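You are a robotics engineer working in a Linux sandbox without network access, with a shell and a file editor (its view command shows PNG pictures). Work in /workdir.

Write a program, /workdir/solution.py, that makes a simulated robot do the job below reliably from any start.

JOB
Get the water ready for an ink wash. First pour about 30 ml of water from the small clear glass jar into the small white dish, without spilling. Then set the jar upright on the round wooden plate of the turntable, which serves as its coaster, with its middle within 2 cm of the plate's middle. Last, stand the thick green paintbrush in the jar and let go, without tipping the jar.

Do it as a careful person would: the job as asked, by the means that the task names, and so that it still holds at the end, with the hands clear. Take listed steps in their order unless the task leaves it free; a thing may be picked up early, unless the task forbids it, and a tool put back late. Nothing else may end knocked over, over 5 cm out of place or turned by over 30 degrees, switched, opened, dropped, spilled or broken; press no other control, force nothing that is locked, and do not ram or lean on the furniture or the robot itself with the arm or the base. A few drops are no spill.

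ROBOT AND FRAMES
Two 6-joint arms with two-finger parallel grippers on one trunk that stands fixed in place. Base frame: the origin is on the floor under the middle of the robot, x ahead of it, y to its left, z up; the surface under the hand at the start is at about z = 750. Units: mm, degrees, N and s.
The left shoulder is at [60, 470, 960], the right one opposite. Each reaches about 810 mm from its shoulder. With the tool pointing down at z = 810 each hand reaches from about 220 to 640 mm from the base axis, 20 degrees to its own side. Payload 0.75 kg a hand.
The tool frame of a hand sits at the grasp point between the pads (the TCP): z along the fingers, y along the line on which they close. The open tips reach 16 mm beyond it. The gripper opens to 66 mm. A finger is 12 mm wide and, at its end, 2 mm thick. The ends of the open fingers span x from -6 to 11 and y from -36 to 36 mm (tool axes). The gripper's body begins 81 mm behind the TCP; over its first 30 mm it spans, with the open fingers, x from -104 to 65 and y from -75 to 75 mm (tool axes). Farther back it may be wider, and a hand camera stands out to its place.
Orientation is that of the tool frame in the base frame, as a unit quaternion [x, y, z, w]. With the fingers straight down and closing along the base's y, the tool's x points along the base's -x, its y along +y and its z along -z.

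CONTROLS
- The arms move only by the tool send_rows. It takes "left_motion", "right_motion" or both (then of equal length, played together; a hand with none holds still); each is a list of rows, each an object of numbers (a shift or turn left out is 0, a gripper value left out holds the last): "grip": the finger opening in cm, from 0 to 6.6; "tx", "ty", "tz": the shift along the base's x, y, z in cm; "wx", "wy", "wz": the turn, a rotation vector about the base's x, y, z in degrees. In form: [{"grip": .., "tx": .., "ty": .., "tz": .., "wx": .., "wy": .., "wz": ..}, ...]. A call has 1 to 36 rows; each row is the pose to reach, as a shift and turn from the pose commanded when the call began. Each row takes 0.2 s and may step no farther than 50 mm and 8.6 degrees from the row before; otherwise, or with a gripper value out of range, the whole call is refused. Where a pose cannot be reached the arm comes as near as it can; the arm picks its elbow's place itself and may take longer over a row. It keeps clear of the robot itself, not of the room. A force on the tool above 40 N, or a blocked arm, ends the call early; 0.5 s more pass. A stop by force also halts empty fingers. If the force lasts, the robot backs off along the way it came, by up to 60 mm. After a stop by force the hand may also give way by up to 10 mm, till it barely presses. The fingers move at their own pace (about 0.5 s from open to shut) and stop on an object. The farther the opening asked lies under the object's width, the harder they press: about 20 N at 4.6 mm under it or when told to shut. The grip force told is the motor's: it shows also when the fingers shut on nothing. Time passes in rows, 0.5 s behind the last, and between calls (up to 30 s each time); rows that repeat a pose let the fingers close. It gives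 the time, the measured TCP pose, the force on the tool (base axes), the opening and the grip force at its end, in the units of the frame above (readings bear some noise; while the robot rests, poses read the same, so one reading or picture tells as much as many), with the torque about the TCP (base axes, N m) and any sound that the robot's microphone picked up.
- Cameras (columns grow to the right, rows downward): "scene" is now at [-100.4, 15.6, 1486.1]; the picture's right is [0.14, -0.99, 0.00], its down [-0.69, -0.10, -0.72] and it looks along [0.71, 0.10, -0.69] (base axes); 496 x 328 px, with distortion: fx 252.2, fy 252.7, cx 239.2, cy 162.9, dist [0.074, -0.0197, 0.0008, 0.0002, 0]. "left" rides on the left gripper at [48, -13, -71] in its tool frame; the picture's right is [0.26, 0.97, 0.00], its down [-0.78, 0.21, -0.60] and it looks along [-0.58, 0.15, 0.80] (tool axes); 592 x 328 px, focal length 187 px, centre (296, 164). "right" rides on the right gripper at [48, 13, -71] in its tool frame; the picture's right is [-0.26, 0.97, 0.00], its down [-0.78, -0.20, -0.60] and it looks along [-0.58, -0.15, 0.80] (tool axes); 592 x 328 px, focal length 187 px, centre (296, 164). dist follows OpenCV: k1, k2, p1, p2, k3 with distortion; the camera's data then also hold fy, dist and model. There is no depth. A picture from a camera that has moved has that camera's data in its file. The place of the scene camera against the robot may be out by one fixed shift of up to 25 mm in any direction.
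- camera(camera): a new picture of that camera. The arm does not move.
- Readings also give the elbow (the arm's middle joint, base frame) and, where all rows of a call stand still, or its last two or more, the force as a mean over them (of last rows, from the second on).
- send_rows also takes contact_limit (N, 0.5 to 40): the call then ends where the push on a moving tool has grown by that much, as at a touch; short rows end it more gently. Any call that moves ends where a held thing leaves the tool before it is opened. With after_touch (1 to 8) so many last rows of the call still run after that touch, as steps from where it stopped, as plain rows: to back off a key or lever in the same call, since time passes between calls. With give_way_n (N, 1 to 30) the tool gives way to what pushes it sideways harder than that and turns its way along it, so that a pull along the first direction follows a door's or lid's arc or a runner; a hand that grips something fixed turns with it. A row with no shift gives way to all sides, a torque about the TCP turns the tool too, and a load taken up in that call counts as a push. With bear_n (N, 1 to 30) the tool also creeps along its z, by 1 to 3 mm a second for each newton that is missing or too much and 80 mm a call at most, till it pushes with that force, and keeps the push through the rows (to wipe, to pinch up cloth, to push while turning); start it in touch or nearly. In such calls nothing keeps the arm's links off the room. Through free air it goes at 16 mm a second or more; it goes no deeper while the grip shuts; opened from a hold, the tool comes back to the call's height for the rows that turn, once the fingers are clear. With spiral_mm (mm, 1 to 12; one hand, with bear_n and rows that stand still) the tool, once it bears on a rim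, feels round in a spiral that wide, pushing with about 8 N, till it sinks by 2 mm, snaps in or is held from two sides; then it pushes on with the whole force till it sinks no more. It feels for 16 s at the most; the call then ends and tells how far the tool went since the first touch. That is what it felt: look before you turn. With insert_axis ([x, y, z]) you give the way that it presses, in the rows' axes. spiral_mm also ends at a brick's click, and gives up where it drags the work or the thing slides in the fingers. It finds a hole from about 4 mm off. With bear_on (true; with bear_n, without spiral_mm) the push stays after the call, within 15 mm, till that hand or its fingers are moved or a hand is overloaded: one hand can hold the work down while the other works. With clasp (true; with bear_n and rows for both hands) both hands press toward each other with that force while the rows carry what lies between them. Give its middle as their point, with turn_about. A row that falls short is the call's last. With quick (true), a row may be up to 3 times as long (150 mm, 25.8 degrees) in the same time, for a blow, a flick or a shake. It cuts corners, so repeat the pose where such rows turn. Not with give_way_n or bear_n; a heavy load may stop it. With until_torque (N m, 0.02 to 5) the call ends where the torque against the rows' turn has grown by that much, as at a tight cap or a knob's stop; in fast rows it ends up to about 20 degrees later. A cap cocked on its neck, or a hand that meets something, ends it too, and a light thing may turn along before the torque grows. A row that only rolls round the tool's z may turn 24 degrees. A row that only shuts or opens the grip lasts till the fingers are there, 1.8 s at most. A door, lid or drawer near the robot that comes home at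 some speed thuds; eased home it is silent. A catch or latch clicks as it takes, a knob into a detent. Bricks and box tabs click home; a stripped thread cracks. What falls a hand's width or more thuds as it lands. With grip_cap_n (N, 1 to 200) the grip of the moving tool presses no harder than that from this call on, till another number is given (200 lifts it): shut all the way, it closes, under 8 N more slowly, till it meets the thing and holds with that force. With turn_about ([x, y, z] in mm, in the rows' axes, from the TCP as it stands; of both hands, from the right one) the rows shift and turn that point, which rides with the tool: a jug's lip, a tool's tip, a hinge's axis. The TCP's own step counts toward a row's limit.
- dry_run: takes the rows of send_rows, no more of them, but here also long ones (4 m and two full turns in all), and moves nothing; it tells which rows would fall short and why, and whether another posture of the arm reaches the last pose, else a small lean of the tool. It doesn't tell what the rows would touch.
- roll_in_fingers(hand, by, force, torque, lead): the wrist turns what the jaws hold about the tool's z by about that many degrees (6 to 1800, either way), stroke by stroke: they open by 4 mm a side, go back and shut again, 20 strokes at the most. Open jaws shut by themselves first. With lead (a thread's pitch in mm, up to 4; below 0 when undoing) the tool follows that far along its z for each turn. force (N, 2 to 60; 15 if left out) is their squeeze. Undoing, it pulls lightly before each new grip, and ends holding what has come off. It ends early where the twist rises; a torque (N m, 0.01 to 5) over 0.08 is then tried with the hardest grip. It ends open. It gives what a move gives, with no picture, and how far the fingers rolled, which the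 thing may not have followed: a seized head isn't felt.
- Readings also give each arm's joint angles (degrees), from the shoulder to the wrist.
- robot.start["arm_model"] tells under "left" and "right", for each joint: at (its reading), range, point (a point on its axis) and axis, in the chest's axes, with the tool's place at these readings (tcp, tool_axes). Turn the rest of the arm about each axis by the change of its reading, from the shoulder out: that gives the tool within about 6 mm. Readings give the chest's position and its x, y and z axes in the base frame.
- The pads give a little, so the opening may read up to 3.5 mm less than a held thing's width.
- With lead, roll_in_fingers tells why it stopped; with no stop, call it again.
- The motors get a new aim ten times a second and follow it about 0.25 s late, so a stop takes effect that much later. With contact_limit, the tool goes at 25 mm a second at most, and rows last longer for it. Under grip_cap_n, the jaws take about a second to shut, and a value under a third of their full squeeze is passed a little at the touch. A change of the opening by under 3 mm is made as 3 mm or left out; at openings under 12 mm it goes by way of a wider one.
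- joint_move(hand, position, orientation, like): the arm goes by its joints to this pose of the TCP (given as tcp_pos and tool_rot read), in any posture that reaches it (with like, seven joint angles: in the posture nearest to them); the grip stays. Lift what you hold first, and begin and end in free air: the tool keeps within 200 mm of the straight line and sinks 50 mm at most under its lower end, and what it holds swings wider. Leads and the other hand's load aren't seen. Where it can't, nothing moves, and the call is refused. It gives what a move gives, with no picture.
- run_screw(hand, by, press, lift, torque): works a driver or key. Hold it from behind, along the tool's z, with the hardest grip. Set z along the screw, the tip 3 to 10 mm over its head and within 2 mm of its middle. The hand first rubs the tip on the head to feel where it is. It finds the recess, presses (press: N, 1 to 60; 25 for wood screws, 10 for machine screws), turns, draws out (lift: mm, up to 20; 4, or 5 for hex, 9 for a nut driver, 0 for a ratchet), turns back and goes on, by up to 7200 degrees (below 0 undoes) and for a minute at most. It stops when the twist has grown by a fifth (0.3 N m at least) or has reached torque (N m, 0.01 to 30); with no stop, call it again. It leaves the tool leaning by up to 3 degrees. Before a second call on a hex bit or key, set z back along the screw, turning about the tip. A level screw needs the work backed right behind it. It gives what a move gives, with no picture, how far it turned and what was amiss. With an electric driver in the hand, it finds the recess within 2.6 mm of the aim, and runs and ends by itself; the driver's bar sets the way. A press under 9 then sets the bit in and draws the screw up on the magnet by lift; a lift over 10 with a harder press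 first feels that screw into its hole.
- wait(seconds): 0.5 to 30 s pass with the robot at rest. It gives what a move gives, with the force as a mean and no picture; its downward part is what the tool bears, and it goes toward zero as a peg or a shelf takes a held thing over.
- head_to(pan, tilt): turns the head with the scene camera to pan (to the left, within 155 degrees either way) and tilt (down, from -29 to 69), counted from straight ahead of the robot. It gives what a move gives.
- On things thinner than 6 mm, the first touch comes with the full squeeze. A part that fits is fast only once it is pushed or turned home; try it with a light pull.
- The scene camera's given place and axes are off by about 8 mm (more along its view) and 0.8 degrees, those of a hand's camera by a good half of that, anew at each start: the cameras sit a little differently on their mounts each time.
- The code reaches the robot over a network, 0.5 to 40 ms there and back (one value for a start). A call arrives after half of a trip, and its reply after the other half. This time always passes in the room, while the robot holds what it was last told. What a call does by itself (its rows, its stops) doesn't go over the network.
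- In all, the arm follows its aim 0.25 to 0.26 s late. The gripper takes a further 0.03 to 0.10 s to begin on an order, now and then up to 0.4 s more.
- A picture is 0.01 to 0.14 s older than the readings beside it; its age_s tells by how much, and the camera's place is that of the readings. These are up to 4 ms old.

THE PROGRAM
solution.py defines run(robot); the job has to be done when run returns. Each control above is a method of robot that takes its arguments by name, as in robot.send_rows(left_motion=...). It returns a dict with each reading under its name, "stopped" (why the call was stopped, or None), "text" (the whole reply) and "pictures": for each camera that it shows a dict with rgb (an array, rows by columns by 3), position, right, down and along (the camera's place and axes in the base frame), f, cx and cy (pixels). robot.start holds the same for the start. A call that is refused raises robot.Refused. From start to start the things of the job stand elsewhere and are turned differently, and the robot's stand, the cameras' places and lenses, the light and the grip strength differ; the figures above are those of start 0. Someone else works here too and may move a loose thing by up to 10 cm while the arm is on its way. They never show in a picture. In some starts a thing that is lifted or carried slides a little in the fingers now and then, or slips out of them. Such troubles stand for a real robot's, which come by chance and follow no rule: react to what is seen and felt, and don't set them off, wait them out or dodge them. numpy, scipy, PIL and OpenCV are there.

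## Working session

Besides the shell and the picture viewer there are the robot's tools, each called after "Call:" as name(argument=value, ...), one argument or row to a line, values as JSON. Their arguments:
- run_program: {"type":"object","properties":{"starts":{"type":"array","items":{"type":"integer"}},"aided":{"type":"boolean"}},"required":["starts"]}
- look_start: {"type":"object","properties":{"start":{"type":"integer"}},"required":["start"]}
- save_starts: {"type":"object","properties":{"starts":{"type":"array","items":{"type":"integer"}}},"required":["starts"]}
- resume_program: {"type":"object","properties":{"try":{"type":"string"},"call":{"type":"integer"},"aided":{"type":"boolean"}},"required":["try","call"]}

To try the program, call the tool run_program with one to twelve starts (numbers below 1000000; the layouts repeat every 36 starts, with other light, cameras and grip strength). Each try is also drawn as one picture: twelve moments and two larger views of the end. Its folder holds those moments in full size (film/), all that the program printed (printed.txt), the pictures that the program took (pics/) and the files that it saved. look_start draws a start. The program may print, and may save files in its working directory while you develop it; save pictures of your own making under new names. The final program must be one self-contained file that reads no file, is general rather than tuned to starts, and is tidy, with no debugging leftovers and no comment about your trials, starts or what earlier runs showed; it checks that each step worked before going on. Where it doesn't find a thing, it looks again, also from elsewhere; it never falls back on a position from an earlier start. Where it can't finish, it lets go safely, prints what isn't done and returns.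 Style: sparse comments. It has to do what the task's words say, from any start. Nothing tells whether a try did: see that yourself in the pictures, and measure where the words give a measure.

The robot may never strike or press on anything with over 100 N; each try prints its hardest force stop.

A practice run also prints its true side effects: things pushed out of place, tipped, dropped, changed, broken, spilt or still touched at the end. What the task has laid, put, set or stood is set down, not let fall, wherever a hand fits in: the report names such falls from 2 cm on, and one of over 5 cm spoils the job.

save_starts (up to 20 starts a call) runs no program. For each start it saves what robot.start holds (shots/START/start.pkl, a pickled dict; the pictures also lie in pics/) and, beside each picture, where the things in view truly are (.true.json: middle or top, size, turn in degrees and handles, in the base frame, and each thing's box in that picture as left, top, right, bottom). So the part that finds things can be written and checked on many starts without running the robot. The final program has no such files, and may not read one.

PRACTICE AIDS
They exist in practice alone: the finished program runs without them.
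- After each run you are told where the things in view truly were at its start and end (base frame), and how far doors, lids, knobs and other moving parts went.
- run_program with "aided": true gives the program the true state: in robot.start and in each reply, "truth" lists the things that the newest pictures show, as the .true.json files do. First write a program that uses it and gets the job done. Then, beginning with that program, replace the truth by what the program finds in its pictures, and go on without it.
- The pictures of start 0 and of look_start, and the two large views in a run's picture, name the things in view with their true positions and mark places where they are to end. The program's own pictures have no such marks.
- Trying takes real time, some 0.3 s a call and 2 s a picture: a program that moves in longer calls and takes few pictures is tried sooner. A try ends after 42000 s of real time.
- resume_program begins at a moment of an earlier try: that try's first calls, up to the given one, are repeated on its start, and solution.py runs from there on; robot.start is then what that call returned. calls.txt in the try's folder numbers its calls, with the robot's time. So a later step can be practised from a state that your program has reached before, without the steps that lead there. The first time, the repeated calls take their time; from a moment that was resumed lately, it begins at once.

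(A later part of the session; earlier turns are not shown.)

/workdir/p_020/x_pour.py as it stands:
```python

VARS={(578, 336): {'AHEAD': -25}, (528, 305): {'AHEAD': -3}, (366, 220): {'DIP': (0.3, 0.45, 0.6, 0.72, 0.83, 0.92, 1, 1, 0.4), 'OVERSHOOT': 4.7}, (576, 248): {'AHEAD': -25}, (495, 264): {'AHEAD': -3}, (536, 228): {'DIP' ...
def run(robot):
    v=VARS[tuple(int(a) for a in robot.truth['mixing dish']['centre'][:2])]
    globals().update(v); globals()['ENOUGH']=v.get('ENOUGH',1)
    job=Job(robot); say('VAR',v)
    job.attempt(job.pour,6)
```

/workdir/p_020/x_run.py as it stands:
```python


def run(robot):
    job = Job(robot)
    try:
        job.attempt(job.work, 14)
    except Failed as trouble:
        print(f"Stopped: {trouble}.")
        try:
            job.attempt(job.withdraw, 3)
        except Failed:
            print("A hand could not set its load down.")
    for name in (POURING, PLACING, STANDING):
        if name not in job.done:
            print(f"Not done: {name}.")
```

View /workdir/v/a.png

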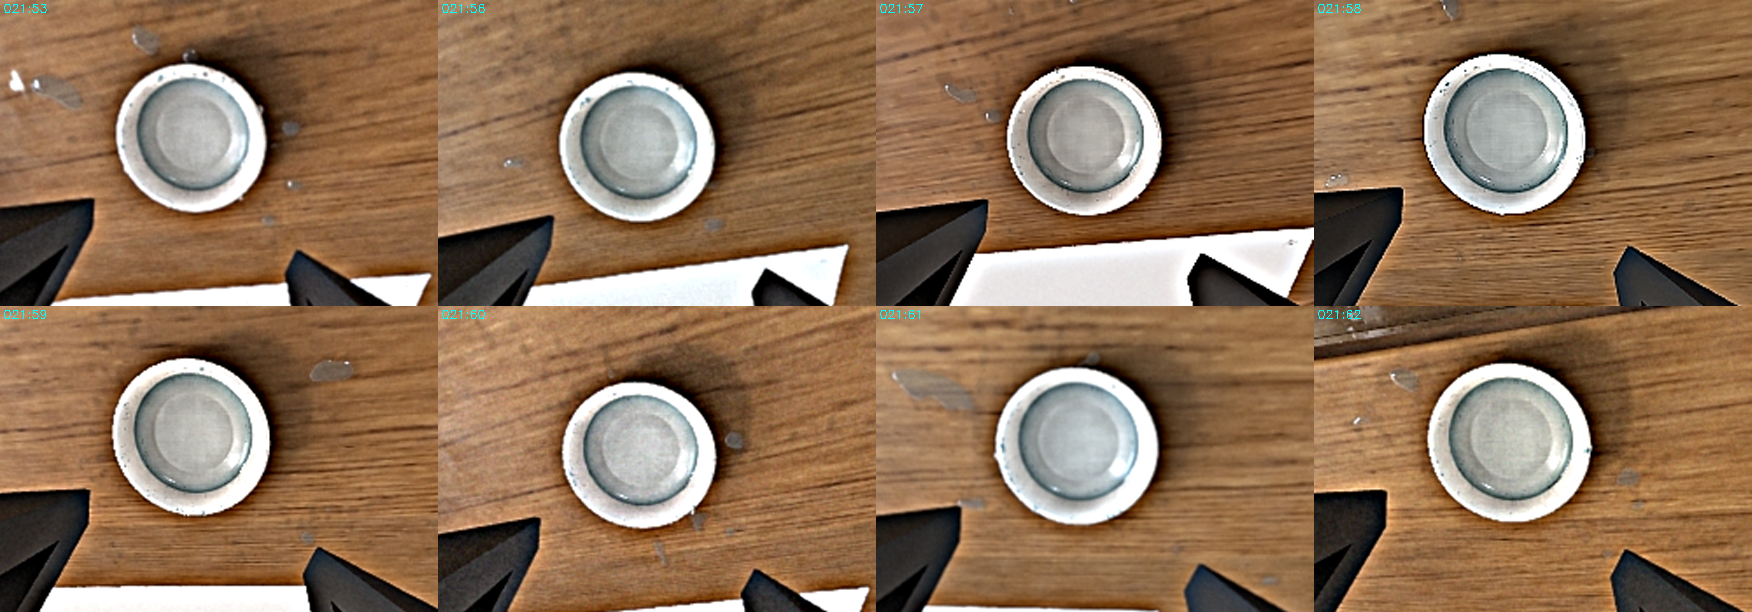

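```bash
cd /workdir && wc -l p/*.py && cat p/e_job.py
```

```text
  199 p/a_arm.py
  104 p/b_view.py
  143 p/c_ring.py
   63 p/d_brush.py
  616 p/e_job.py
  226 p/old_d_jar.py
   22 p/x_data1.py
    8 p/x_data2.py
    8 p/x_pour.py
    6 p/x_resume.py
   15 p/x_run.py
   48 p/z_spy.py
 1458 total


PLATE_TOP = TABLE + PLATE.height
# Points on the jar's outside, from the middle of its rim, with z along its axis.
JAR_SKIN = np.concatenate([circles(-depth * UP, UP, 31 if depth < 12 else 35, 24) for depth in np.linspace(0, 87, 30)])
MOUTH, ML_PER_MM = 28.3, 3.57
WANTED, ENOUGH = 30, 23
# A short, brisk dip keeps the water from running down the glass. It has to pass the level that is to remain.
DIP, OVERSHOOT = (0.3, 0.45, 0.6, 0.72, 0.83, 0.92, 1, 1, 0.4), 4.55
AHEAD, GAP = -15, 2
PINCH_LEAN, PINCH_FLARE, PINCH_DEPTH = 25, 15, 18
BRUSH_GRIP, BRUSH_SLANT = 125, 9
POURING, PLACING, STANDING = "pouring the water", "setting the jar on the plate", "standing the brush in the jar"


class Lost(Exception):
    """A thing is no longer where it was seen or held."""


def lattice(*ranges):
    """All sums of multiples of these vectors, each given with its greatest multiple."""
    counts = np.meshgrid(*(np.arange(-most, most + 1) for _, most in ranges))
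    return sum(count.reshape(-1, 1) * step for count, (step, _) in zip(counts, ranges))


def square(step, most):
    return lattice(*((step * axis, most) for axis in np.eye(3)[:2]))


def cube(step, most):
    return lattice(*((step * axis, most) for axis in np.eye(3)))


def apart(a, b):
    return norm(flat(a - b))


def brim_tilt(depth):
    """The tilt at which water that stands `depth` below the jar's rim comes to its lip."""
    return np.degrees(np.arctan2(depth, MOUTH))


# How the jar sits in a hand: the middle of its rim and its axis in tool axes, the fingers' opening, how well it showed.
Hold = namedtuple("Hold", "arm rim axis width seen")


class Job:
    def __init__(self, robot):
        readings = dict(robot.start)
        self.robot = robot
        self.left, self.right = Arm(robot, "left", readings), Arm(robot, "right", readings)
        self.done = set()
        self.places = {}
        self.dish_doubt = 0
        self.hold = None
        self.brush_rest = None
        self.brush_lifted = False
        self.first_depth = None
        self.tip_axis = None
        self.dips = 0

    # Looking

    def park(self, arm):
        p, spot = arm.pose()[0], vec(300, 400 * arm.side, 1060)
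        if p[2] < 960:
            arm.move(vec(*p[:2], 970))
        arm.move(spot, arm.leaning(spot, 15), 66)

    def ground(self, point):
        return PLATE_TOP if PLATE in self.places and apart(point, self.places[PLATE]) < PLATE.radius else TABLE

    def see(self, view, kind, near=None, within=400, least=0.62):
        """The best sight of the thing, or None. A fainter one will do where the thing is expected."""
        def merit(sight):
            return sight.seen + 0.12 * (near is not None and apart(sight.centre, near) < 30)

        sights = kind.find(view, near, within)
        if kind is JAR:
            # The edges of the dish can pass for the jar's rim.
            dish = self.see(view, DISH, least=0.88)
            sights = [s for s in sights + kind.find(view, near, within, PLATE_TOP)
                      if not dish or norm(np.cross(unit(s.centre - view.eye), dish.centre - view.eye)) > 32]
        sight = max((s for s in sights if merit(s) > least), key=merit, default=None)
        say('see', kind.name, view.arm.name, sight and (sight.centre, swing(UP, sight.normal)[:2], round(sight.seen, 2))) #dbg
        return sight

    def note(self, arm, kind, sight):
        self.places[kind] = arm.level(sight, (self.ground(sight.centre) if kind is JAR else TABLE) + kind.height)
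        return self.places[kind]

    def search(self, arm, kind, distance=200):
        """Look where the thing was, then all over the work area, and confirm it from close by."""
        sweep = [vec(x, y * arm.side, 800) for x, y in
                 ((430, 230), (530, 90), (370, 60), (470, -80), (570, 280), (330, 330), (640, 120), (470, 420))]
        for spot in ([self.places[kind]] if kind in self.places else []) + sweep:
            arm.move(*arm.viewpoint(spot, 300), 66)
            view = View(arm)
            for other in (JAR, DISH, PLATE):
                glimpse = other is not kind and other not in self.places and self.see(view, other)
                if glimpse:
                    self.places[other] = glimpse.centre
            sight = self.see(view, kind, self.places.get(kind))
            if sight:
                arm.move(*arm.viewpoint(sight.centre, distance))
                view = View(arm)
                sight = self.see(view, kind, sight.centre, 130, 0.7)
            if sight:
                self.note(arm, kind, sight)
                return view, sight
        raise Failed(f"the {kind.name} is not to be seen")

    # Moving with care

    def go(self, arm, p, R, **options):
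        """Move with a load. A stop is tried once more, unless the fingers are empty."""
        for _ in range(2):
            if arm.settle(p, R, **options) and arm.width() > 1.5:
                return
            if arm.width() < 1.5:
                break
        raise Lost

    def touch_down(self, arm, p, R, give):
        """Lower the tool to p and on, till the soft arm stays `give` mm behind its command."""
        self.go(arm, p + 11 * UP, R, within=2.5, step=6, spin=2)
        behind = 0
        while behind < give:
            aim = arm.pose()[0] - 4 * UP
            if aim[2] < p[2] - 25:
                raise Lost
            if not arm.move(aim, step=2):
                break
            behind = max(0, behind + arm.pose()[0][2] - aim[2] - 0.5)
        say('down', arm.pose()[0] - p, behind) #dbg

    def release(self, arm, opening=28):
        self.hold = self.brush_rest = None
        arm.move(grip=opening, hold=2)
        p, R = arm.pose()
        arm.move(p - 70 * R[:, 2], step=10)

    # The jar

    def pinch_pose(self, arm, rim):
        """The jar is wider than the hand, so its wall is pinched, along the slope from neck to shoulder."""
        out = arm.outward(rim)
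        flare = turn(-arm.side * PINCH_FLARE * out)
        for lean in range(PINCH_LEAN, 56, 3):
            R = flare @ arm.leaning(rim, lean)
            tips = rim - 30 * arm.side * np.cross(UP, out) + PINCH_DEPTH * flare @ (out * sin(lean) / cos(lean) / 2 - UP)
            p = tips - R @ vec(3.5, 0, 16)
            if arm.reaches(p, R) and arm.reaches(p - 100 * R[:, 2], R):
                return p, R
        raise Failed("the jar is out of reach")

    def approach_jar(self, arm):
        """Bring the fingers to just above the jar. Gives the water's depths below the rim, as gauged on the way."""
        rim, depths = self.places[JAR], []
        for back in (100, 70, 45):
            for _ in range(4):
                p, R = self.pinch_pose(arm, rim)
                arm.move(p - back * R[:, 2], R, 28, step=20)
                view = View(arm)
                sight = self.see(view, JAR, rim, 120)
                if not sight:
                    break
                water = JAR.gauge(view, sight)
                say('water', water.depth, water.wet, swing(sight.normal, water.normal)) #dbg
                if water.wet > 0.5:
                    sight = water
                    depths.append(water.depth)
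                before, rim = rim, self.note(arm, JAR, sight)
                if norm(rim - before) < back / 4:
                    break
            else:
                raise Lost
            if not sight and back < 100:
                raise Lost
        return depths

    def take_jar(self, arm):
        rim = self.places[JAR]
        for most in (16, 13, 8):
            p, R = self.pinch_pose(arm, rim)
            arm.move(p, R, step=8)
            sight = JAR.follow(View(arm), rim, UP, cube(1.1, 6), tilt=4)
            rim = sight.centre
            miss = self.pinch_pose(arm, rim)[0] - arm.pose()[0]
            say('in', sight.seen, miss, swing(UP, sight.normal), arm.lift[2], arm.offsets) #dbg
            if sight.seen < 0.45 or norm(miss) > most:
                raise Lost
            if abs(miss @ R[:, 1]) < 4 and norm(miss) < 5 and abs(miss[2]) < 2:
                break
        p, R = arm.pose()
        self.hold = Hold(arm, (rim - p) @ R, UP @ R, 0, 1)
        arm.move(grip=0, hold=4)
        self.watch_jar()
        self.go(arm, arm.pose()[0] + 14 * UP, None, within=6, step=5)
        self.watch_jar()
        self.check_grip(-1)

    def rim(self):
        p, R = self.hold.arm.pose()
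        return p + R @ self.hold.rim

    def tilt(self):
        return norm(swing(UP, self.hold.arm.pose()[1] @ self.hold.axis))

    def watch_jar(self):
        """Measure anew how the jar sits in the fingers."""
        arm = self.hold.arm
        if arm.width() < 1.5:
            raise Lost
        view, (p, R) = View(arm), arm.pose()
        rim, axis, inward = self.rim(), R @ self.hold.axis, R[:, 1]
        sight = JAR.fit(view, rim, axis, axis, pinched=True)
        if sight.seen < 0.85 * self.hold.seen or abs(arm.width() - self.hold.width) > 0.25:
            out = np.cross(inward, axis)
            turns = lattice((4 * inward, 4), (3.5 * out, 4)) + 7 * arm.side * arm.outward(rim)
            shifts = lattice((1.7 * axis, 8), (2.2 * out, 3), (1.5 * inward, 1)) - 8 * axis
            slid = JAR.follow(view, rim, axis, shifts, p, turns, tilt=8, pinched=True)
            sight = slid if slid.seen > sight.seen + 0.05 else sight
        seen, water = sight.seen, JAR.gauge(view, sight, np.arange(33, 52, 0.5), pinched=True)
        if water.wet > 0.45 and sight.normal[2] > cos(36):
            sight = water
        say('held', seen, (sight.centre - p) @ R, 'axis', sight.normal @ R * 57.3, 'tilt', norm(swing(UP, sight.normal)), 'w', arm.width(), 'wet', water.wet, water.depth, 'true', [SPY.truth.get('water jar', {}).get(k) for k in ('centre', 'tilt')]) #dbg
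        self.hold = self.hold._replace(width=arm.width())
        if seen < 0.2:
            raise Lost
        self.hold = Hold(arm, (sight.centre - p) @ R, sight.normal @ R, arm.width(), seen)
        return view

    def check_grip(self, most):
        """The jar has to be taken anew once its rim has slid to `most` mm beyond the TCP."""
        if abs(self.hold.arm.width() - self.hold.width) > 0.15:
            self.watch_jar()
        if self.hold.rim[2] > most:
            say('slid too far') #dbg
            raise Lost

    def jar_pose(self, point, out, tilt=0.0, lip=False):
        """Tool pose that has the middle of the rim, or the lip, at this point; and the jar's skin then."""
        arm, rim, axis = self.hold[:3]
        jar = turn(-arm.side * tilt * out) @ axes(UP, out)
        R = jar @ axes(axis, np.cross(vec(0, 1, 0), axis)).T
        centre = point - lip * JAR.radius * arm.side * jar[:, 1]
        return centre - R @ rim, R, centre + JAR_SKIN @ jar.T

    def upright_pose(self, spot, height):
        return self.jar_pose(vec(*spot[:2], height), self.hold.arm.outward(spot))[:2]

    def rise_needed(self, skin, margin):
        """How far the jar has to go up to clear table, dish and plate."""
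        ground = np.full(len(skin), TABLE)
        for kind in (DISH, PLATE):
            over = np.linalg.norm((skin - self.places[kind])[:, :2], axis=1) < kind.radius + margin
            ground[over] = np.maximum(ground[over], TABLE + kind.height + 1)
        return np.max(ground - skin[:, 2])

    def carry(self, goal, most):
        """Take the jar upright to above the goal, no higher than the things on the way ask."""
        start = self.rim()
        height = 16 + max(self.rise_needed(flat(spot) + JAR_SKIN, 15) for spot in np.linspace(start, goal, 30))
        if apart(start, goal) > 30:
            height = max(height, TABLE + DISH.height + 10 + JAR.height)
        for spot in np.linspace(start, goal, int(apart(start, goal) / 120) + 2)[int(height < start[2] + 3):]:
            self.go(self.hold.arm, *self.upright_pose(spot, height), within=8, step=15, spin=3)
            self.check_grip(most)

    def set_down(self, goal):
        arm = self.hold.arm
        self.touch_down(arm, *self.upright_pose(goal, self.ground(goal) + JAR.height), 6)
        self.places[JAR] = self.rim()
        say('put', [SPY.truth.get('water jar', {}).get(k) for k in ('centre', 'tilt')]) #dbg
        self.release(arm)

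    def put_aside(self, near, most):
        """Set the jar down next to `near`, well clear of the dish and of the plate's edge."""
        plate = self.places[PLATE]
        spots = [spot for spot in near + square(6, 40)
                 if apart(spot, self.places[DISH]) > 104 + self.dish_doubt and not 55 < apart(spot, plate) < 165
                 and abs(spot[0] - plate[0]) < 112 and 340 < apart(spot, self.hold.arm.shoulder) < 660]
        goal = min(spots, key=lambda spot: apart(spot, near), default=near)
        self.carry(goal, most)
        self.set_down(goal)

    # Pouring

    def choose_tip_axis(self):
        """The jar tips about the arm's line to the dish, turned till the jar's bottom misses the plate."""
        dish = self.places[DISH]
        for yaw in range(0, 17, 2):
            self.tip_axis = turn(-yaw * UP) @ self.left.outward(dish)
            if apart(dish - 100 * np.cross(UP, self.tip_axis), self.places[PLATE]) > PLATE.radius + 30:
                break
        say('yaw', yaw) #dbg

    def pour_pose(self, tilt, ahead, gap, margin=1):
        """The jar's lip is `ahead` of the dish's middle, and the jar `gap` above what it would touch."""
        p, R, skin = self.jar_pose(self.places[DISH] + ahead * np.cross(UP, self.tip_axis), self.tip_axis, tilt, True)
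        return p + UP * (self.rise_needed(skin, margin) + gap), R

    def tilting(self, first, last):
        return [self.pour_pose(tilt, np.interp(tilt, (0, 28, 44), (-75, 0, AHEAD)), np.interp(tilt, (0, 28, 46), (30, 18, 8)), 12)
                for tilt in np.linspace(first, last, int(abs(last - first) / 2.5) + 2)]

    def watch_dish(self, reach):
        """Measure jar and dish in one picture. False if the dish does not show near its place."""
        arm, dish = self.left, self.places[DISH]
        sight = DISH.follow(self.watch_jar(), dish, UP, cube(2, reach // 2), tilt=0.02)
        say('dish', sight.seen, sight.centre - dish) #dbg
        if sight.seen > 0.4:
            self.places[DISH] = arm.level_height(sight.centre, TABLE + DISH.height)
        SPY.truth and say('  tilt', self.tilt(), SPY.truth['water jar']['tilt'], 'jar-dish error', self.rim() - 43 * arm.pose()[1] @ self.hold.axis - self.places[DISH] + 12.5 * UP - (vec(*SPY.truth['water jar']['centre']) - SPY.truth['mixing dish']['centre'])) #dbg
        self.check_grip(1)
        return sight.seen > 0.4

    def expect_dish(self):
        if not self.watch_dish(20):
            self.dish_doubt = 80
            raise Lost

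    def dip(self, depth, amount):
        """Pour this amount from the jar, whose water stands `depth` below its rim."""
        arm, dish = self.left, self.places[DISH]
        brim, peak = brim_tilt(depth), brim_tilt(depth + amount / ML_PER_MM) + OVERSHOOT
        self.choose_tip_axis()
        self.carry(dish - 105 * np.cross(UP, self.tip_axis), 1)
        self.expect_dish()
        try:
            arm.follow(self.tilting(0, 28))
            self.expect_dish()
            arm.follow(self.tilting(28, brim - 10))
            self.watch_dish(6)
            self.go(arm, *self.pour_pose(brim - 6, AHEAD, GAP), step=4, spin=1.5)
            self.check_grip(1)
            say('ready', self.tilt(), SPY.truth.get('water jar', {}).get('tilt'), 'brim', brim, 'peak', peak, 'depth', depth, 'amount', amount) #dbg
            self.dips += 1
            tilts = [brim - 2] + [brim + part * (peak - brim) for part in DIP] + [brim - 4]
            if arm.follow([self.pour_pose(tilt, AHEAD, GAP) for tilt in tilts] + self.tilting(brim - 10, 35)):
                self.watch_jar()
        finally:
            if arm.width() > 1.5:
                arm.follow(self.tilting(min(self.tilt(), brim - 10), 0))

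    def gauge_dish(self):
        """How much water the dish holds, or None if no water's edge shows in it."""
        amounts = []
        for distance in (200, 170, 230):
            water = DISH.gauge(*self.search(self.left, DISH, distance))
            self.dish_doubt = 0
            if not self.dips:
                return 0
            say('GAUGE', water.wet, water.depth, DISH.volume(water.depth)) #dbg
            if water.wet > 0.75 and 4 < water.depth < 21:
                return DISH.volume(water.depth)
        return None

    def pour(self):
        arm = self.left
        self.park(self.right)
        if PLATE not in self.places or not self.dips:
            self.search(arm, PLATE, 300)
        while True:
            poured = self.gauge_dish()
            if poured is not None and poured >= ENOUGH:
                break
            if self.dips > 3:
                raise Failed("too little water has gone into the dish")
            self.search(arm, JAR)
            depths = self.approach_jar(arm)
            if not depths:
                raise Lost
            depth = np.median(depths)
            if not self.dips:
                self.first_depth = depth
            if poured is None:
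                poured = (depth - self.first_depth) * ML_PER_MM
                if poured >= ENOUGH:
                    break
            self.take_jar(arm)
            self.dip(depth, WANTED - poured)
            # Both hands reach this place.
            self.put_aside(self.places[PLATE] + vec(-101, 134, 0), 6)
        self.park(arm)

    # The jar on the plate

    def jar_offset(self):
        """How far the jar stands from the plate's middle, as one picture shows them both."""
        arm = self.right
        for distance in (300, 340, 320):
            arm.move(*arm.viewpoint(self.places[PLATE] + 30 * UP, distance), 66)
            view = View(arm)
            plate, jar = self.see(view, PLATE, self.places[PLATE], 120), self.see(view, JAR, self.places[PLATE], 120)
            if plate and jar:
                offset = flat(turn(swing(plate.normal, UP)) @ (jar.centre - plate.centre))
                self.note(arm, PLATE, plate)
                say('offset', offset, SPY.truth and vec(*SPY.truth['water jar']['centre']) - SPY.truth['turntable plate']['centre']) #dbg
                return offset
        raise Lost

    def place_jar(self):
        arm = self.right
        self.search(arm, JAR)
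        self.search(arm, PLATE, 300)
        for _ in range(5):
            if self.ground(self.places[JAR]) > TABLE and norm(self.jar_offset()) < 13:
                return
            self.approach_jar(arm)
            self.take_jar(arm)
            self.carry(self.places[PLATE], 6)
            plate = PLATE.follow(self.watch_jar(), self.places[PLATE], UP, square(2, 12), tilt=0.02)
            say('plate', plate.seen, plate.centre - self.places[PLATE], SPY.truth and self.rim() - plate.centre - vec(*SPY.truth['water jar']['centre']) + SPY.truth['turntable plate']['centre']) #dbg
            self.set_down(plate.centre if plate.seen > 0.3 and abs(plate.centre[2] - PLATE_TOP) < 6 else self.places[PLATE])
        raise Failed("the jar is off the plate's middle")

    # The brush

    def see_brush(self, near, within):
        brush = lying_brush(View(self.right), flat(near) + (self.ground(near) + 7) * UP, within)
        say('brush', brush and (brush.tip + 95 * brush.along, brush.along * 57.3), SPY.truth.get('ink brush', {}).get('centre')) #dbg
        return brush

    def search_brush(self):
        arm, plate = self.right, self.places[PLATE]
        for x, y in ((0, -150), (-100, -150), (80, -180), (0, -270), (-110, -270), (-150, 0), (-60, 160), (110, -20)):
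            spot = vec(plate[0] + x, plate[1] + y, TABLE)
            arm.move(*arm.viewpoint(spot, 330), 66)
            brush = self.see_brush(spot, 280)
            if brush:
                return brush
        raise Failed("the brush is not to be seen")

    def approach_brush(self):
        arm, brush = self.right, self.search_brush()
        for height in (140, 85):
            for _ in range(3):
                before = brush.tip + BRUSH_GRIP * brush.along
                arm.move(before + height * UP - (30 + 0.3 * height) * brush.along, axes(-UP, -brush.along), 44)
                seen = self.see_brush(before, 200)
                brush = seen or brush
                if norm(brush.tip + BRUSH_GRIP * brush.along - before) < 20:
                    break
        return brush

    def pinch_brush(self, brush, place):
        """Shut the fingers on the lying brush, `place` mm from its tip."""
        arm, grip, across = self.right, brush.tip + place * brush.along, np.cross(UP, brush.along)
        # The hand leans away from the plate, with the fingertips down at the table.
        R = axes(sin(6) * across * np.sign(across @ (self.places[PLATE] - grip)) - cos(6) * UP, -brush.along)
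        p = flat(grip) + (self.ground(grip) + 1.5) * UP - R @ vec(3.5, 0, 16.5)
        arm.move(vec(*p[:2], arm.pose()[0][2]), R, 27)
        for _ in range(3):
            arm.settle(p - 24 * R[:, 2], R, step=15)
            seen = brush_near(View(arm), brush, across)
            if not seen:
                raise Lost
            miss = (seen.tip + seen.along * ((grip - seen.tip) @ seen.along) - grip) @ across
            say('aside', miss, seen.along * 57.3, arm.pose()[0] + 24 * R[:, 2] - p) #dbg
            if abs(miss) > 15:
                raise Lost
            grip, p = grip + miss * across, p + miss * across
            if abs(miss) < 3:
                break
        self.touch_down(arm, p, R, 3)
        self.brush_rest = p, R
        if not arm.move(grip=0, hold=4):
            arm.move(grip=0, hold=4)

    def take_brush(self):
        def room(place):
            return apart(brush.tip + place * brush.along, plate) - PLATE.radius

        arm, plate, brush = self.right, self.places[PLATE], self.approach_brush()
        if -15 < room(BRUSH_GRIP) < 28:
            # With no room for a finger beside the plate, the brush is first drawn away by one end.
            self.pinch_brush(brush, max((42, 172), key=room))
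            p, R = self.brush_rest
            self.brush_rest = p + 45 * unit(flat(brush.tip + BRUSH_GRIP * brush.along - plate)), R
            self.lay_brush_back()
            self.release(arm)
            brush = self.approach_brush()
        self.pinch_brush(brush, BRUSH_GRIP)
        self.go(arm, arm.pose()[0] + 30 * UP, None, within=8, step=8)
        say('width', arm.width()) #dbg
        if not 4 < arm.width() < 14:
            raise Lost

    def brush_pose(self, tip, out):
        """Tool pose that holds the brush nearly upright, its top leaning toward `out`, with its tip there."""
        R = axes(out * cos(BRUSH_SLANT) - UP * sin(BRUSH_SLANT), -UP)
        return tip - R @ vec(3.5 + BRUSH_GRIP, 0, 10), R

    def lay_brush_back(self):
        arm, (p, R) = self.right, self.brush_rest
        if arm.pose()[0][2] > p[2] + 60:
            self.go(arm, vec(*arm.pose()[0][:2], self.places[JAR][2] + BRUSH_GRIP + 45), None, within=10, step=16)
            self.go(arm, vec(*p[:2], arm.pose()[0][2]), None, within=10, step=16)
            self.go(arm, p + 130 * UP, R, within=10, step=16, spin=5)
        self.touch_down(arm, p, R, 3)

    def watch_mouth(self):
        """The left hand's pictures of the jar's mouth from several sides, each with the middle of the mouth."""
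        eye, jar = self.left, self.places[JAR]
        for yaw, distance, lean in ((15, 240, 40), (-30, 240, 40), (-5, 215, 35), (-40, 220, 40), (25, 220, 35)):
            eye.move(*eye.viewpoint(jar + 30 * UP, distance, lean, yaw), 66)
            view = View(eye)
            sight = self.see(view, JAR, jar, 120)
            if sight and apart(sight.centre, jar) < 50:
                yield view, sight.centre

    def hanging_brush(self, along):
        """The held brush, with its tip counted from the middle of the mouth, from two lines of sight."""
        normals, offsets, heights = [], [], []
        for view, mouth in self.watch_mouth():
            brush = brush_near(view, Brush(mouth + 25 * along, along), unit(np.cross(along, mouth - view.eye)))
            if not brush:
                continue
            ferrule = brush.tip + FERRULE_END * brush.along
            sight_line = unit(ferrule - view.eye)
            normals.append(unit(np.cross(sight_line, brush.along)))
            heights.append(np.cross(sight_line, normals[-1]))
            offsets.append((normals[-1] @ (ferrule - mouth), heights[-1] @ (ferrule - mouth)))
            say('  line', brush.tip - mouth, swing(along, brush.along)) #dbg
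            if norm(np.cross(normals[0], normals[-1])) > sin(20):
                ferrule = np.linalg.lstsq(np.r_[normals, 0.3 * np.array(heights)], np.ravel(offsets * vec(1, 0.3), "F"), rcond=None)[0]
                along = unit(np.linalg.lstsq(np.r_[normals, 0.1 * np.eye(3)], np.r_[np.zeros(len(normals)), along], rcond=None)[0])
                return Brush(ferrule - FERRULE_END * along, along)
        self.done.discard(PLACING)
        raise Lost

    def brush_in_jar(self):
        stands = any(brush_stands(view, mouth) for view, mouth in self.watch_mouth())
        say('end', stands, [SPY.truth.get('ink brush', {}).get(k) for k in ('centre', 'tilt', 'foot_top_z')]) #dbg
        self.park(self.left)
        return stands

    def place_brush(self):
        if self.brush_lifted and self.brush_in_jar():
            return
        arm, jar = self.right, self.places[JAR]
        # Turned aside from the forearm's line, where the wrist would lock.
        out = turn(35 * UP) @ arm.outward(jar)
        along = UP * cos(BRUSH_SLANT) + out * sin(BRUSH_SLANT)
        self.take_brush()
        self.brush_lifted = True
        p, R = arm.pose()
        if R[:, 0] @ out > 0:
            # Taken the other way round, it is first turned back above the jar's height.
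            self.go(arm, vec(*p[:2], jar[2] + 40), None, within=10, step=16)
            self.go(arm, arm.pose()[0], arm.leaning(p, 0), within=10)
        self.go(arm, *self.brush_pose(vec(*arm.pose()[0][:2], jar[2] + 35), out), within=10, step=16, spin=5)
        self.go(arm, *self.brush_pose(jar + 35 * along, out), within=4, step=16, spin=4)
        for _ in range(4):
            brush = self.hanging_brush(along)
            miss = 15 * brush.along - brush.tip
            say('hang', brush.tip, brush.along * 57.3, 'miss', miss, [SPY.truth.get('ink brush', {}).get(k) for k in ('centre', 'tilt', 'foot_top_z')], SPY.truth.get('water jar', {}).get('centre'), jar) #dbg
            if brush.along[2] < cos(25):
                raise Lost
            self.go(arm, arm.pose()[0] + miss, None, step=8)
            if norm(miss) < 10:
                break
        else:
            raise Lost
        self.go(arm, arm.pose()[0] - (15 + JAR.height - 3) * brush.along, None, within=5, step=8)
        View(self.left); say('low', [SPY.truth.get('ink brush', {}).get(k) for k in ('centre', 'tilt', 'foot_top_z')]) #dbg
        self.release(arm, 40)
        self.park(arm)
        if not self.brush_in_jar():
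            raise Lost

    # When something has slipped or was moved

    def free_hands(self):
        """Set down what is still held, and take both hands up."""
        if self.hold:
            if self.hold.arm.width() > 1.5:
                self.put_aside(self.rim(), np.inf)
            else:
                self.places[JAR] = self.rim()
                self.release(self.hold.arm)
        if self.brush_rest:
            self.park(self.left)
            if self.right.width() > 1.5:
                self.lay_brush_back()
            self.release(self.right)
        for arm in (self.left, self.right):
            p = arm.pose()[0]
            if p[2] < 930:
                arm.move(vec(*p[:2], 940), step=15)

    def attempt(self, work, tries):
        for _ in range(tries):
            try:
                self.free_hands()
                return work()
            except (Lost, self.robot.Refused):
                say('RECOVER', _tb.format_exc().split('\n')[-4:-2], [f.name for f in _tb.extract_tb(__import__('sys').exc_info()[2])]); print('recover', SPY.n, [f.name for f in _tb.extract_tb(__import__('sys').exc_info()[2])][2:]) #dbg
                continue
        raise Failed("things kept slipping or moving")

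    def work(self):
        for name, step in ((POURING, self.pour), (PLACING, self.place_jar), (STANDING, self.place_brush)):
            if name not in self.done:
                step()
                self.done.add(name)
        if norm(self.jar_offset()) > 20:
            self.done.discard(PLACING)
            raise Failed("the jar has been pushed off the plate's middle")
        self.park(self.right)

    def withdraw(self):
        self.park(self.right)
        self.park(self.left)
```

```bash
cd /workdir && cat p/a_arm.py p/b_view.py p/x_run.py p/x_pour.py mk.sh
```

```text
"""Pour water from the jar into the dish, set the jar on the turntable, stand the brush in it.

Lengths are in mm, angles in degrees, volumes in ml.
"""
from collections import namedtuple

import cv2
import numpy as np
from scipy.optimize import least_squares
from scipy.spatial.transform import Rotation

UP = np.array([0.0, 0.0, 1.0])
TABLE = 750.0


class Failed(Exception):
    pass


def vec(*values):
    return np.array(values, float)


def norm(v):
    return float(np.linalg.norm(v))


def unit(v):
    return np.asarray(v, float) / norm(v)


def flat(v):
    return vec(v[0], v[1], 0)


def sin(angle):
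    return np.sin(np.radians(angle))


def cos(angle):
    return np.cos(np.radians(angle))


def turn(rotvec):
    return Rotation.from_rotvec(np.radians(rotvec)).as_matrix()


def rotvec(matrix):
    return np.degrees(Rotation.from_matrix(matrix).as_rotvec())


def swing(a, b):
    """Rotation vector of the shortest turn from direction a to direction b."""
    axis = np.cross(a, b)
    return axis / (norm(axis) + 1e-12) * np.degrees(np.arctan2(norm(axis), a @ b))


def axes(z, x):
    z = unit(z)
    x = unit(x - z * (x @ z))
    return np.stack([x, np.cross(z, x), z], 1)


class Arm:
    JOINTS = [0, 1, 3, 4, 5, 6]
    # How far friction holds each joint behind its command.
    LAG = vec(0.15, 1.25, 0.6, 0.25, 0.25, 0.25)

    def __init__(self, robot, name, readings):
        self.robot, self.name, self.readings = robot, name, readings
        self.side = 1 if name == "left" else -1
        model, chest = robot.start["arm_model"][name], vec(*robot.start["chest position"])
        self.zero, self.limits, points, spins = (
            np.array(model[key], float)[self.JOINTS] for key in ("at", "range", "point", "axis"))
        self.points = points + chest
        self.spins = spins / np.linalg.norm(spins, axis=1)[:, None]
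        self.tool = model["tcp"] + chest, turn(rotvec(np.transpose(model["tool_axes"])))
        self.shoulder = chest + vec(60, 470 * self.side, 0)
        self.heading = np.zeros(6)
        self.mounts = []
        # What the camera has shown of the readings' errors: in each joint, and in height besides.
        self.offsets, self.doubt, self.lift = np.zeros(6), np.diag(vec(0, 1, 1, 3, 2, 2) ** 2), np.zeros(3)

    def read(self, key):
        return np.array(self.readings[f"{self.name}_{key}"], float)

    def joints(self):
        return self.read("joint angles")[self.JOINTS] + self.offsets

    def pose(self):
        (p0, R0, _, _), (p, R, _, _) = self.forward(self.joints() - self.offsets), self.forward(self.joints())
        return self.read("tcp_pos") + p - p0 + self.lift, R @ R0.T @ Rotation.from_quat(self.read("tool_rot")).as_matrix()

    def level(self, sight, top):
        """Learn from this sight of a level circle at height `top`. Gives its centre."""
        before, (_, _, points, spins) = self.pose(), self.forward(self.joints())
        effect = np.c_[spins[:, :2], np.radians(np.cross(spins, sight.centre - points)[:, 2])].T
        miss = np.r_[swing(sight.normal, UP)[:2], top - (sight.centre - self.lift)[2]]
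        gain = self.doubt @ effect.T @ np.linalg.inv(effect @ self.doubt @ effect.T + np.diag(vec(0.7, 0.7, 4) ** 2))
        self.offsets = self.offsets + gain @ miss
        self.doubt = self.doubt - gain @ effect @ self.doubt + np.diag(vec(0, 0.05, 0.05, 0.1, 0.1, 0.1) ** 2)
        p, R = self.pose()
        return self.level_height(p + R @ before[1].T @ (sight.centre - before[0]), top)

    def level_height(self, centre, top):
        self.lift = self.lift + UP * (top - centre[2])
        return vec(*centre[:2], top)

    def width(self):
        return float(self.read("gripper_width"))

    def forward(self, joints):
        R, t, points, spins = np.eye(3), np.zeros(3), [], []
        for point, spin, step in zip(self.points, self.spins, turn(self.spins * (joints - self.zero)[:, None])):
            points.append(R @ point + t)
            spins.append(R @ spin)
            R, t = R @ step, t + R @ (point - step @ point)
        return R @ self.tool[0] + t, R @ self.tool[1], np.array(points), np.array(spins)

    def inverse(self, p, R, joints=None):
        joints, p = self.joints() if joints is None else joints, p - self.lift
        for _ in range(80):
            at, S, points, spins = self.forward(joints)
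            miss = np.r_[p - at, 200 * np.radians(rotvec(R @ S.T))]
            if norm(miss) < 0.05:
                break
            J = np.r_[np.cross(spins, at - points).T, 200 * spins.T]
            step = np.degrees(J.T @ np.linalg.solve(J @ J.T + 25 * np.eye(6), miss))
            joints = np.clip(joints + step * min(1, 15 / np.abs(step).max()), *self.limits.T)
        return joints

    def reaches(self, p, R):
        return norm(p - 200 * R[:, 2] - self.shoulder) < 568

    def follow(self, poses, grip=None, **options):
        """Play the poses, one a row, with each joint led by its lag. True if nothing stopped it."""
        joints = rest = self.inverse(*self.pose())
        p0, R0 = self.forward(joints - self.offsets + self.heading * self.LAG)[:2]
        rows = [np.zeros(6)]
        for p, R in poses:
            joints = self.inverse(p, R, joints)
            moves = np.abs(joints - rest) > 0.08
            self.heading = np.where(moves, np.sign(joints - rest), self.heading)
            rest = np.where(moves, joints, rest)
            p, R = self.forward(joints - self.offsets + self.heading * self.LAG)[:2]
            row = np.r_[p - p0, rotvec(R @ R0.T)]
            size = max(norm(row[:3] - rows[-1][:3]) / 48, norm(rotvec(turn(row[3:]) @ turn(-rows[-1][3:]))) / 8.3)
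            rows += list(np.linspace(rows[-1], row, int(size) + 2)[1:])
        motion = [dict(zip(("tx", "ty", "tz", "wx", "wy", "wz"), map(float, row / vec(10, 10, 10, 1, 1, 1))))
                  for row in rows[1:]]
        if grip is not None:
            motion[0]["grip"] = grip / 10
        reply = self.robot.send_rows(**{f"{self.name}_motion": motion}, **options)
        self.readings.update(reply)
        if reply["stopped"]:
            self.heading = np.zeros(6)
        return not reply["stopped"]

    def move(self, p=None, R=None, grip=None, step=35, spin=6, hold=0, about=np.zeros(3), **options):
        """Carry the tool point `about` along a straight line, by `step` mm and `spin` degrees a row."""
        p0, R0 = self.pose()
        p, R = p0 if p is None else p, R0 if R is None else R
        twist = rotvec(R @ R0.T)
        count = int(max(norm(p - p0) / step, norm(twist) / spin)) + 1
        poses = []
        for part in np.r_[np.arange(1, count + 1) / count, np.ones(hold)]:
            S = turn(twist * part) @ R0
            poses.append(((1 - part) * (p0 + R0 @ about) + part * (p + R @ about) - S @ about, S))
        return all(self.follow(poses[i:i + 24], grip, **options) for i in range(0, len(poses), 24))

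    def settle(self, p, R, within=2.0, **options):
        """Move, and make up for what the soft joints have missed."""
        for _ in range(3):
            if not self.move(p, R, **options):
                return False
            if norm(self.pose()[0] - p) < within:
                break
        return True

    def outward(self, point):
        return unit(flat(point - self.shoulder))

    def leaning(self, point, lean):
        """Tool axes for fingers that point down and, by `lean`, away from the shoulder."""
        out = self.outward(point)
        return axes(out * sin(lean) - UP * cos(lean), -out)

    def viewpoint(self, point, distance, lean=15, yaw=0):
        """A pose that shows the point in the part of the picture which the fingers leave free."""
        for lean in range(lean, 76, 5):
            R = turn(yaw * UP) @ self.leaning(point, lean)
            p = point - R @ (vec(48, -13 * self.side, -71) + distance * unit([-0.22, 0.05 * self.side, 1]))
            if self.reaches(p, R):
                break
        return p, R

    def picture(self):
        return self.robot.camera(camera=self.name)["pictures"][self.name]["rgb"]


FOCUS, CENTRE = 187.3, vec(295.5, 163.5)
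# A finger's two tip corners, a point on each of its long edges and its bulging root,
# in tool axes, with y counted from its inner face.
FINGER = np.array([[8.3, 0.6, 16.8], [-1.3, 0, 15.2], [17.5, 21.7, -30], [-21, 5.4, -40],
                   [25, 32, -46], [14, 32, -52], [20, 24, -69], [34, 9, -60], [-23, 11, -107]])


def sample(image, pixels):
    places = pixels.reshape(-1, 2).astype(np.float32)
    padded = np.resize(places, (len(places) // 1024 + 1, 1024, 2))
    values = cv2.remap(image, padded, None, cv2.INTER_LINEAR, borderMode=cv2.BORDER_REPLICATE)
    return values.reshape(-1, *image.shape[2:])[:len(places)].reshape(pixels.shape[:-1] + image.shape[2:])


def peaks(scores, steps):
    """Place and height of the best score in each row."""
    best = np.clip(scores.argmax(-1), 1, len(steps) - 2)
    a, b, c = (np.take_along_axis(scores, best[..., None] + i, -1)[..., 0] for i in (-1, 0, 1))
    return steps[best] + np.clip((a - c) / 2 / np.minimum(a - 2 * b + c, -1e-9), -1, 1) * (steps[1] - steps[0]), b


def fingers(width):
    finger = FINGER + vec(0, width / 2, 0)
    return finger, finger * vec(1, -1, 1)


class View:
    """A hand camera's picture. Its places are those that the arm's readings give them from this pose."""

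    def __init__(self, arm, rgb=None):
        self.arm = arm
        self.rgb = (arm.picture() if rgb is None else rgb).astype(np.float32)
        self.grey = np.log(self.rgb.mean(2) + 15)
        self.blue = np.log(self.rgb[..., 2] + 15)
        self.red = np.log(self.rgb[..., 0] + 15)
        self.tint = self.blue - self.red
        self.tcp, self.tool = arm.pose()
        if arm.width() > 27 and len(arm.mounts) < 7:
            arm.mounts.append(self.find_mount())
        self.place(np.median(arm.mounts, 0))

    def place(self, mount):
        side = self.arm.side
        camera = axes(vec(-0.5765, 0.1535 * side, 0.8025), vec(0.2565 * side, 0.9665, 0))
        self.eye = self.tcp + self.tool @ (vec(48, -13 * side, -71) + mount[:3])
        self.axes = self.tool @ turn(mount[3:]) @ camera
        self.free = np.ones(self.grey.shape, np.float32)
        for finger in fingers(self.arm.width()):
            outline = np.int32(self.pixels(self.tcp + finger @ self.tool.T).round())
            for part in (outline[:4], outline[2:]):
                cv2.fillConvexPoly(self.free, cv2.convexHull(part), 0)
        self.free = cv2.erode(self.free, np.ones((7, 7)), borderValue=0)

    def pixels(self, points):
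        local = (points - self.eye) @ self.axes
        return FOCUS * local[..., :2] / np.maximum(local[..., 2:], 1) + CENTRE

    def shows(self, points):
        """Which points are in the picture and not behind a finger."""
        pixels, local = self.pixels(points), (points - self.tcp) @ self.tool
        in_front = (local[..., 0] > 12) & (np.linalg.norm(local, axis=-1) < 70) & (np.abs(pixels - CENTRE) < CENTRE).all(-1)
        return in_front | (sample(self.free, pixels) > 0.5)

    def rays(self, pixels):
        return np.concatenate([(pixels - CENTRE) / FOCUS, np.ones_like(pixels[..., :1])], -1) @ self.axes.T

    def across(self, points, along, outward):
        """Pixels of points on a line, and the line's normals there."""
        pixels = self.pixels(points)
        normals = (self.pixels(points + 0.1 * along) - pixels)[..., ::-1] * vec(1, -1)
        normals *= np.sign(np.sum(normals * (self.pixels(points + 0.1 * outward) - pixels), -1, keepdims=True))
        return pixels, normals / (np.linalg.norm(normals, axis=-1, keepdims=True) + 1e-12)

    def find_mount(self):
        """How the camera sits on the hand, from the outline of the open fingers."""
        edges = [(f[i] + part * (f[j] - f[i]), f[j] - f[i], f[i] + f[j] - 2 * f[:4].mean(0))
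                 for f in fingers(self.arm.width())
                 for i, j, parts in ((0, 1, (0.25, 0.75, 5)), (0, 2, (0.063, 0.47, 14)), (1, 3, (0.06, 0.6, 14)))
                 for part in np.linspace(*parts)]
        points, along, outward = np.transpose(edges, (1, 0, 2)) @ self.tool.T
        points = points + self.tcp
        self.place(np.zeros(6))
        normals = self.across(points, along, outward)[1]
        centre = self.eye

        def drawn(mount):
            moved = (points - centre - self.tool @ mount[:3]) @ self.tool @ turn(mount[3:]) @ self.tool.T
            return self.pixels(centre + moved)

        shifts = np.mgrid[-16:17, -12:13, -15:16:3].reshape(3, -1).T
        pixels = self.pixels(points - (shifts @ self.tool.T)[:, None])
        contrast = sample(self.grey, pixels + 2 * normals) - sample(self.grey, pixels - 2 * normals)
        mount = np.r_[shifts[np.clip(contrast, -0.5, 0.5).mean(1).argmax()], 0, 0, 0].astype(float)
        for reach in (4, 2.5):
            steps = np.arange(-reach, reach + 0.1, 0.5)
            pixels = drawn(mount)[:, None] + steps[:, None] * normals[:, None]
            light = self.rgb.mean(2)
            offsets, strength = peaks(sample(light, pixels + normals[:, None]) - sample(light, pixels - normals[:, None]), steps)
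            found = drawn(mount) + offsets[:, None] * normals
            mount = least_squares(lambda m: np.r_[np.sum((drawn(m) - found) * normals, 1)[strength > 8], 1.5 * m[3:]],
                                  mount, loss="soft_l1", f_scale=0.4).x
        return mount



def run(robot):
    job = Job(robot)
    try:
        job.attempt(job.work, 24)
    except Failed as trouble:
        print(f"Stopped: {trouble}.")
        try:
            job.attempt(job.withdraw, 3)
        except Failed:
            print("A hand could not set its load down.")
    for name in (POURING, PLACING, STANDING):
        if name not in job.done:
            print(f"Not done: {name}.")

def run(robot):
    job=Job(robot)
    c=robot.truth['mixing dish']['centre']
    if c[1]>120:
        d=job.dip
        job.dip=lambda depth,amount: d(depth,amount if job.dips else 17)
    job.attempt(job.pour,6)
#!/bin/sh
cd /workdir; cat p/a_arm.py p/b_view.py p/c_ring.py p/d_brush.py p/e_job.py p/${1:-x_run}.py p/z_spy.py > solution.py; python3 -m py_compile solution.py
```

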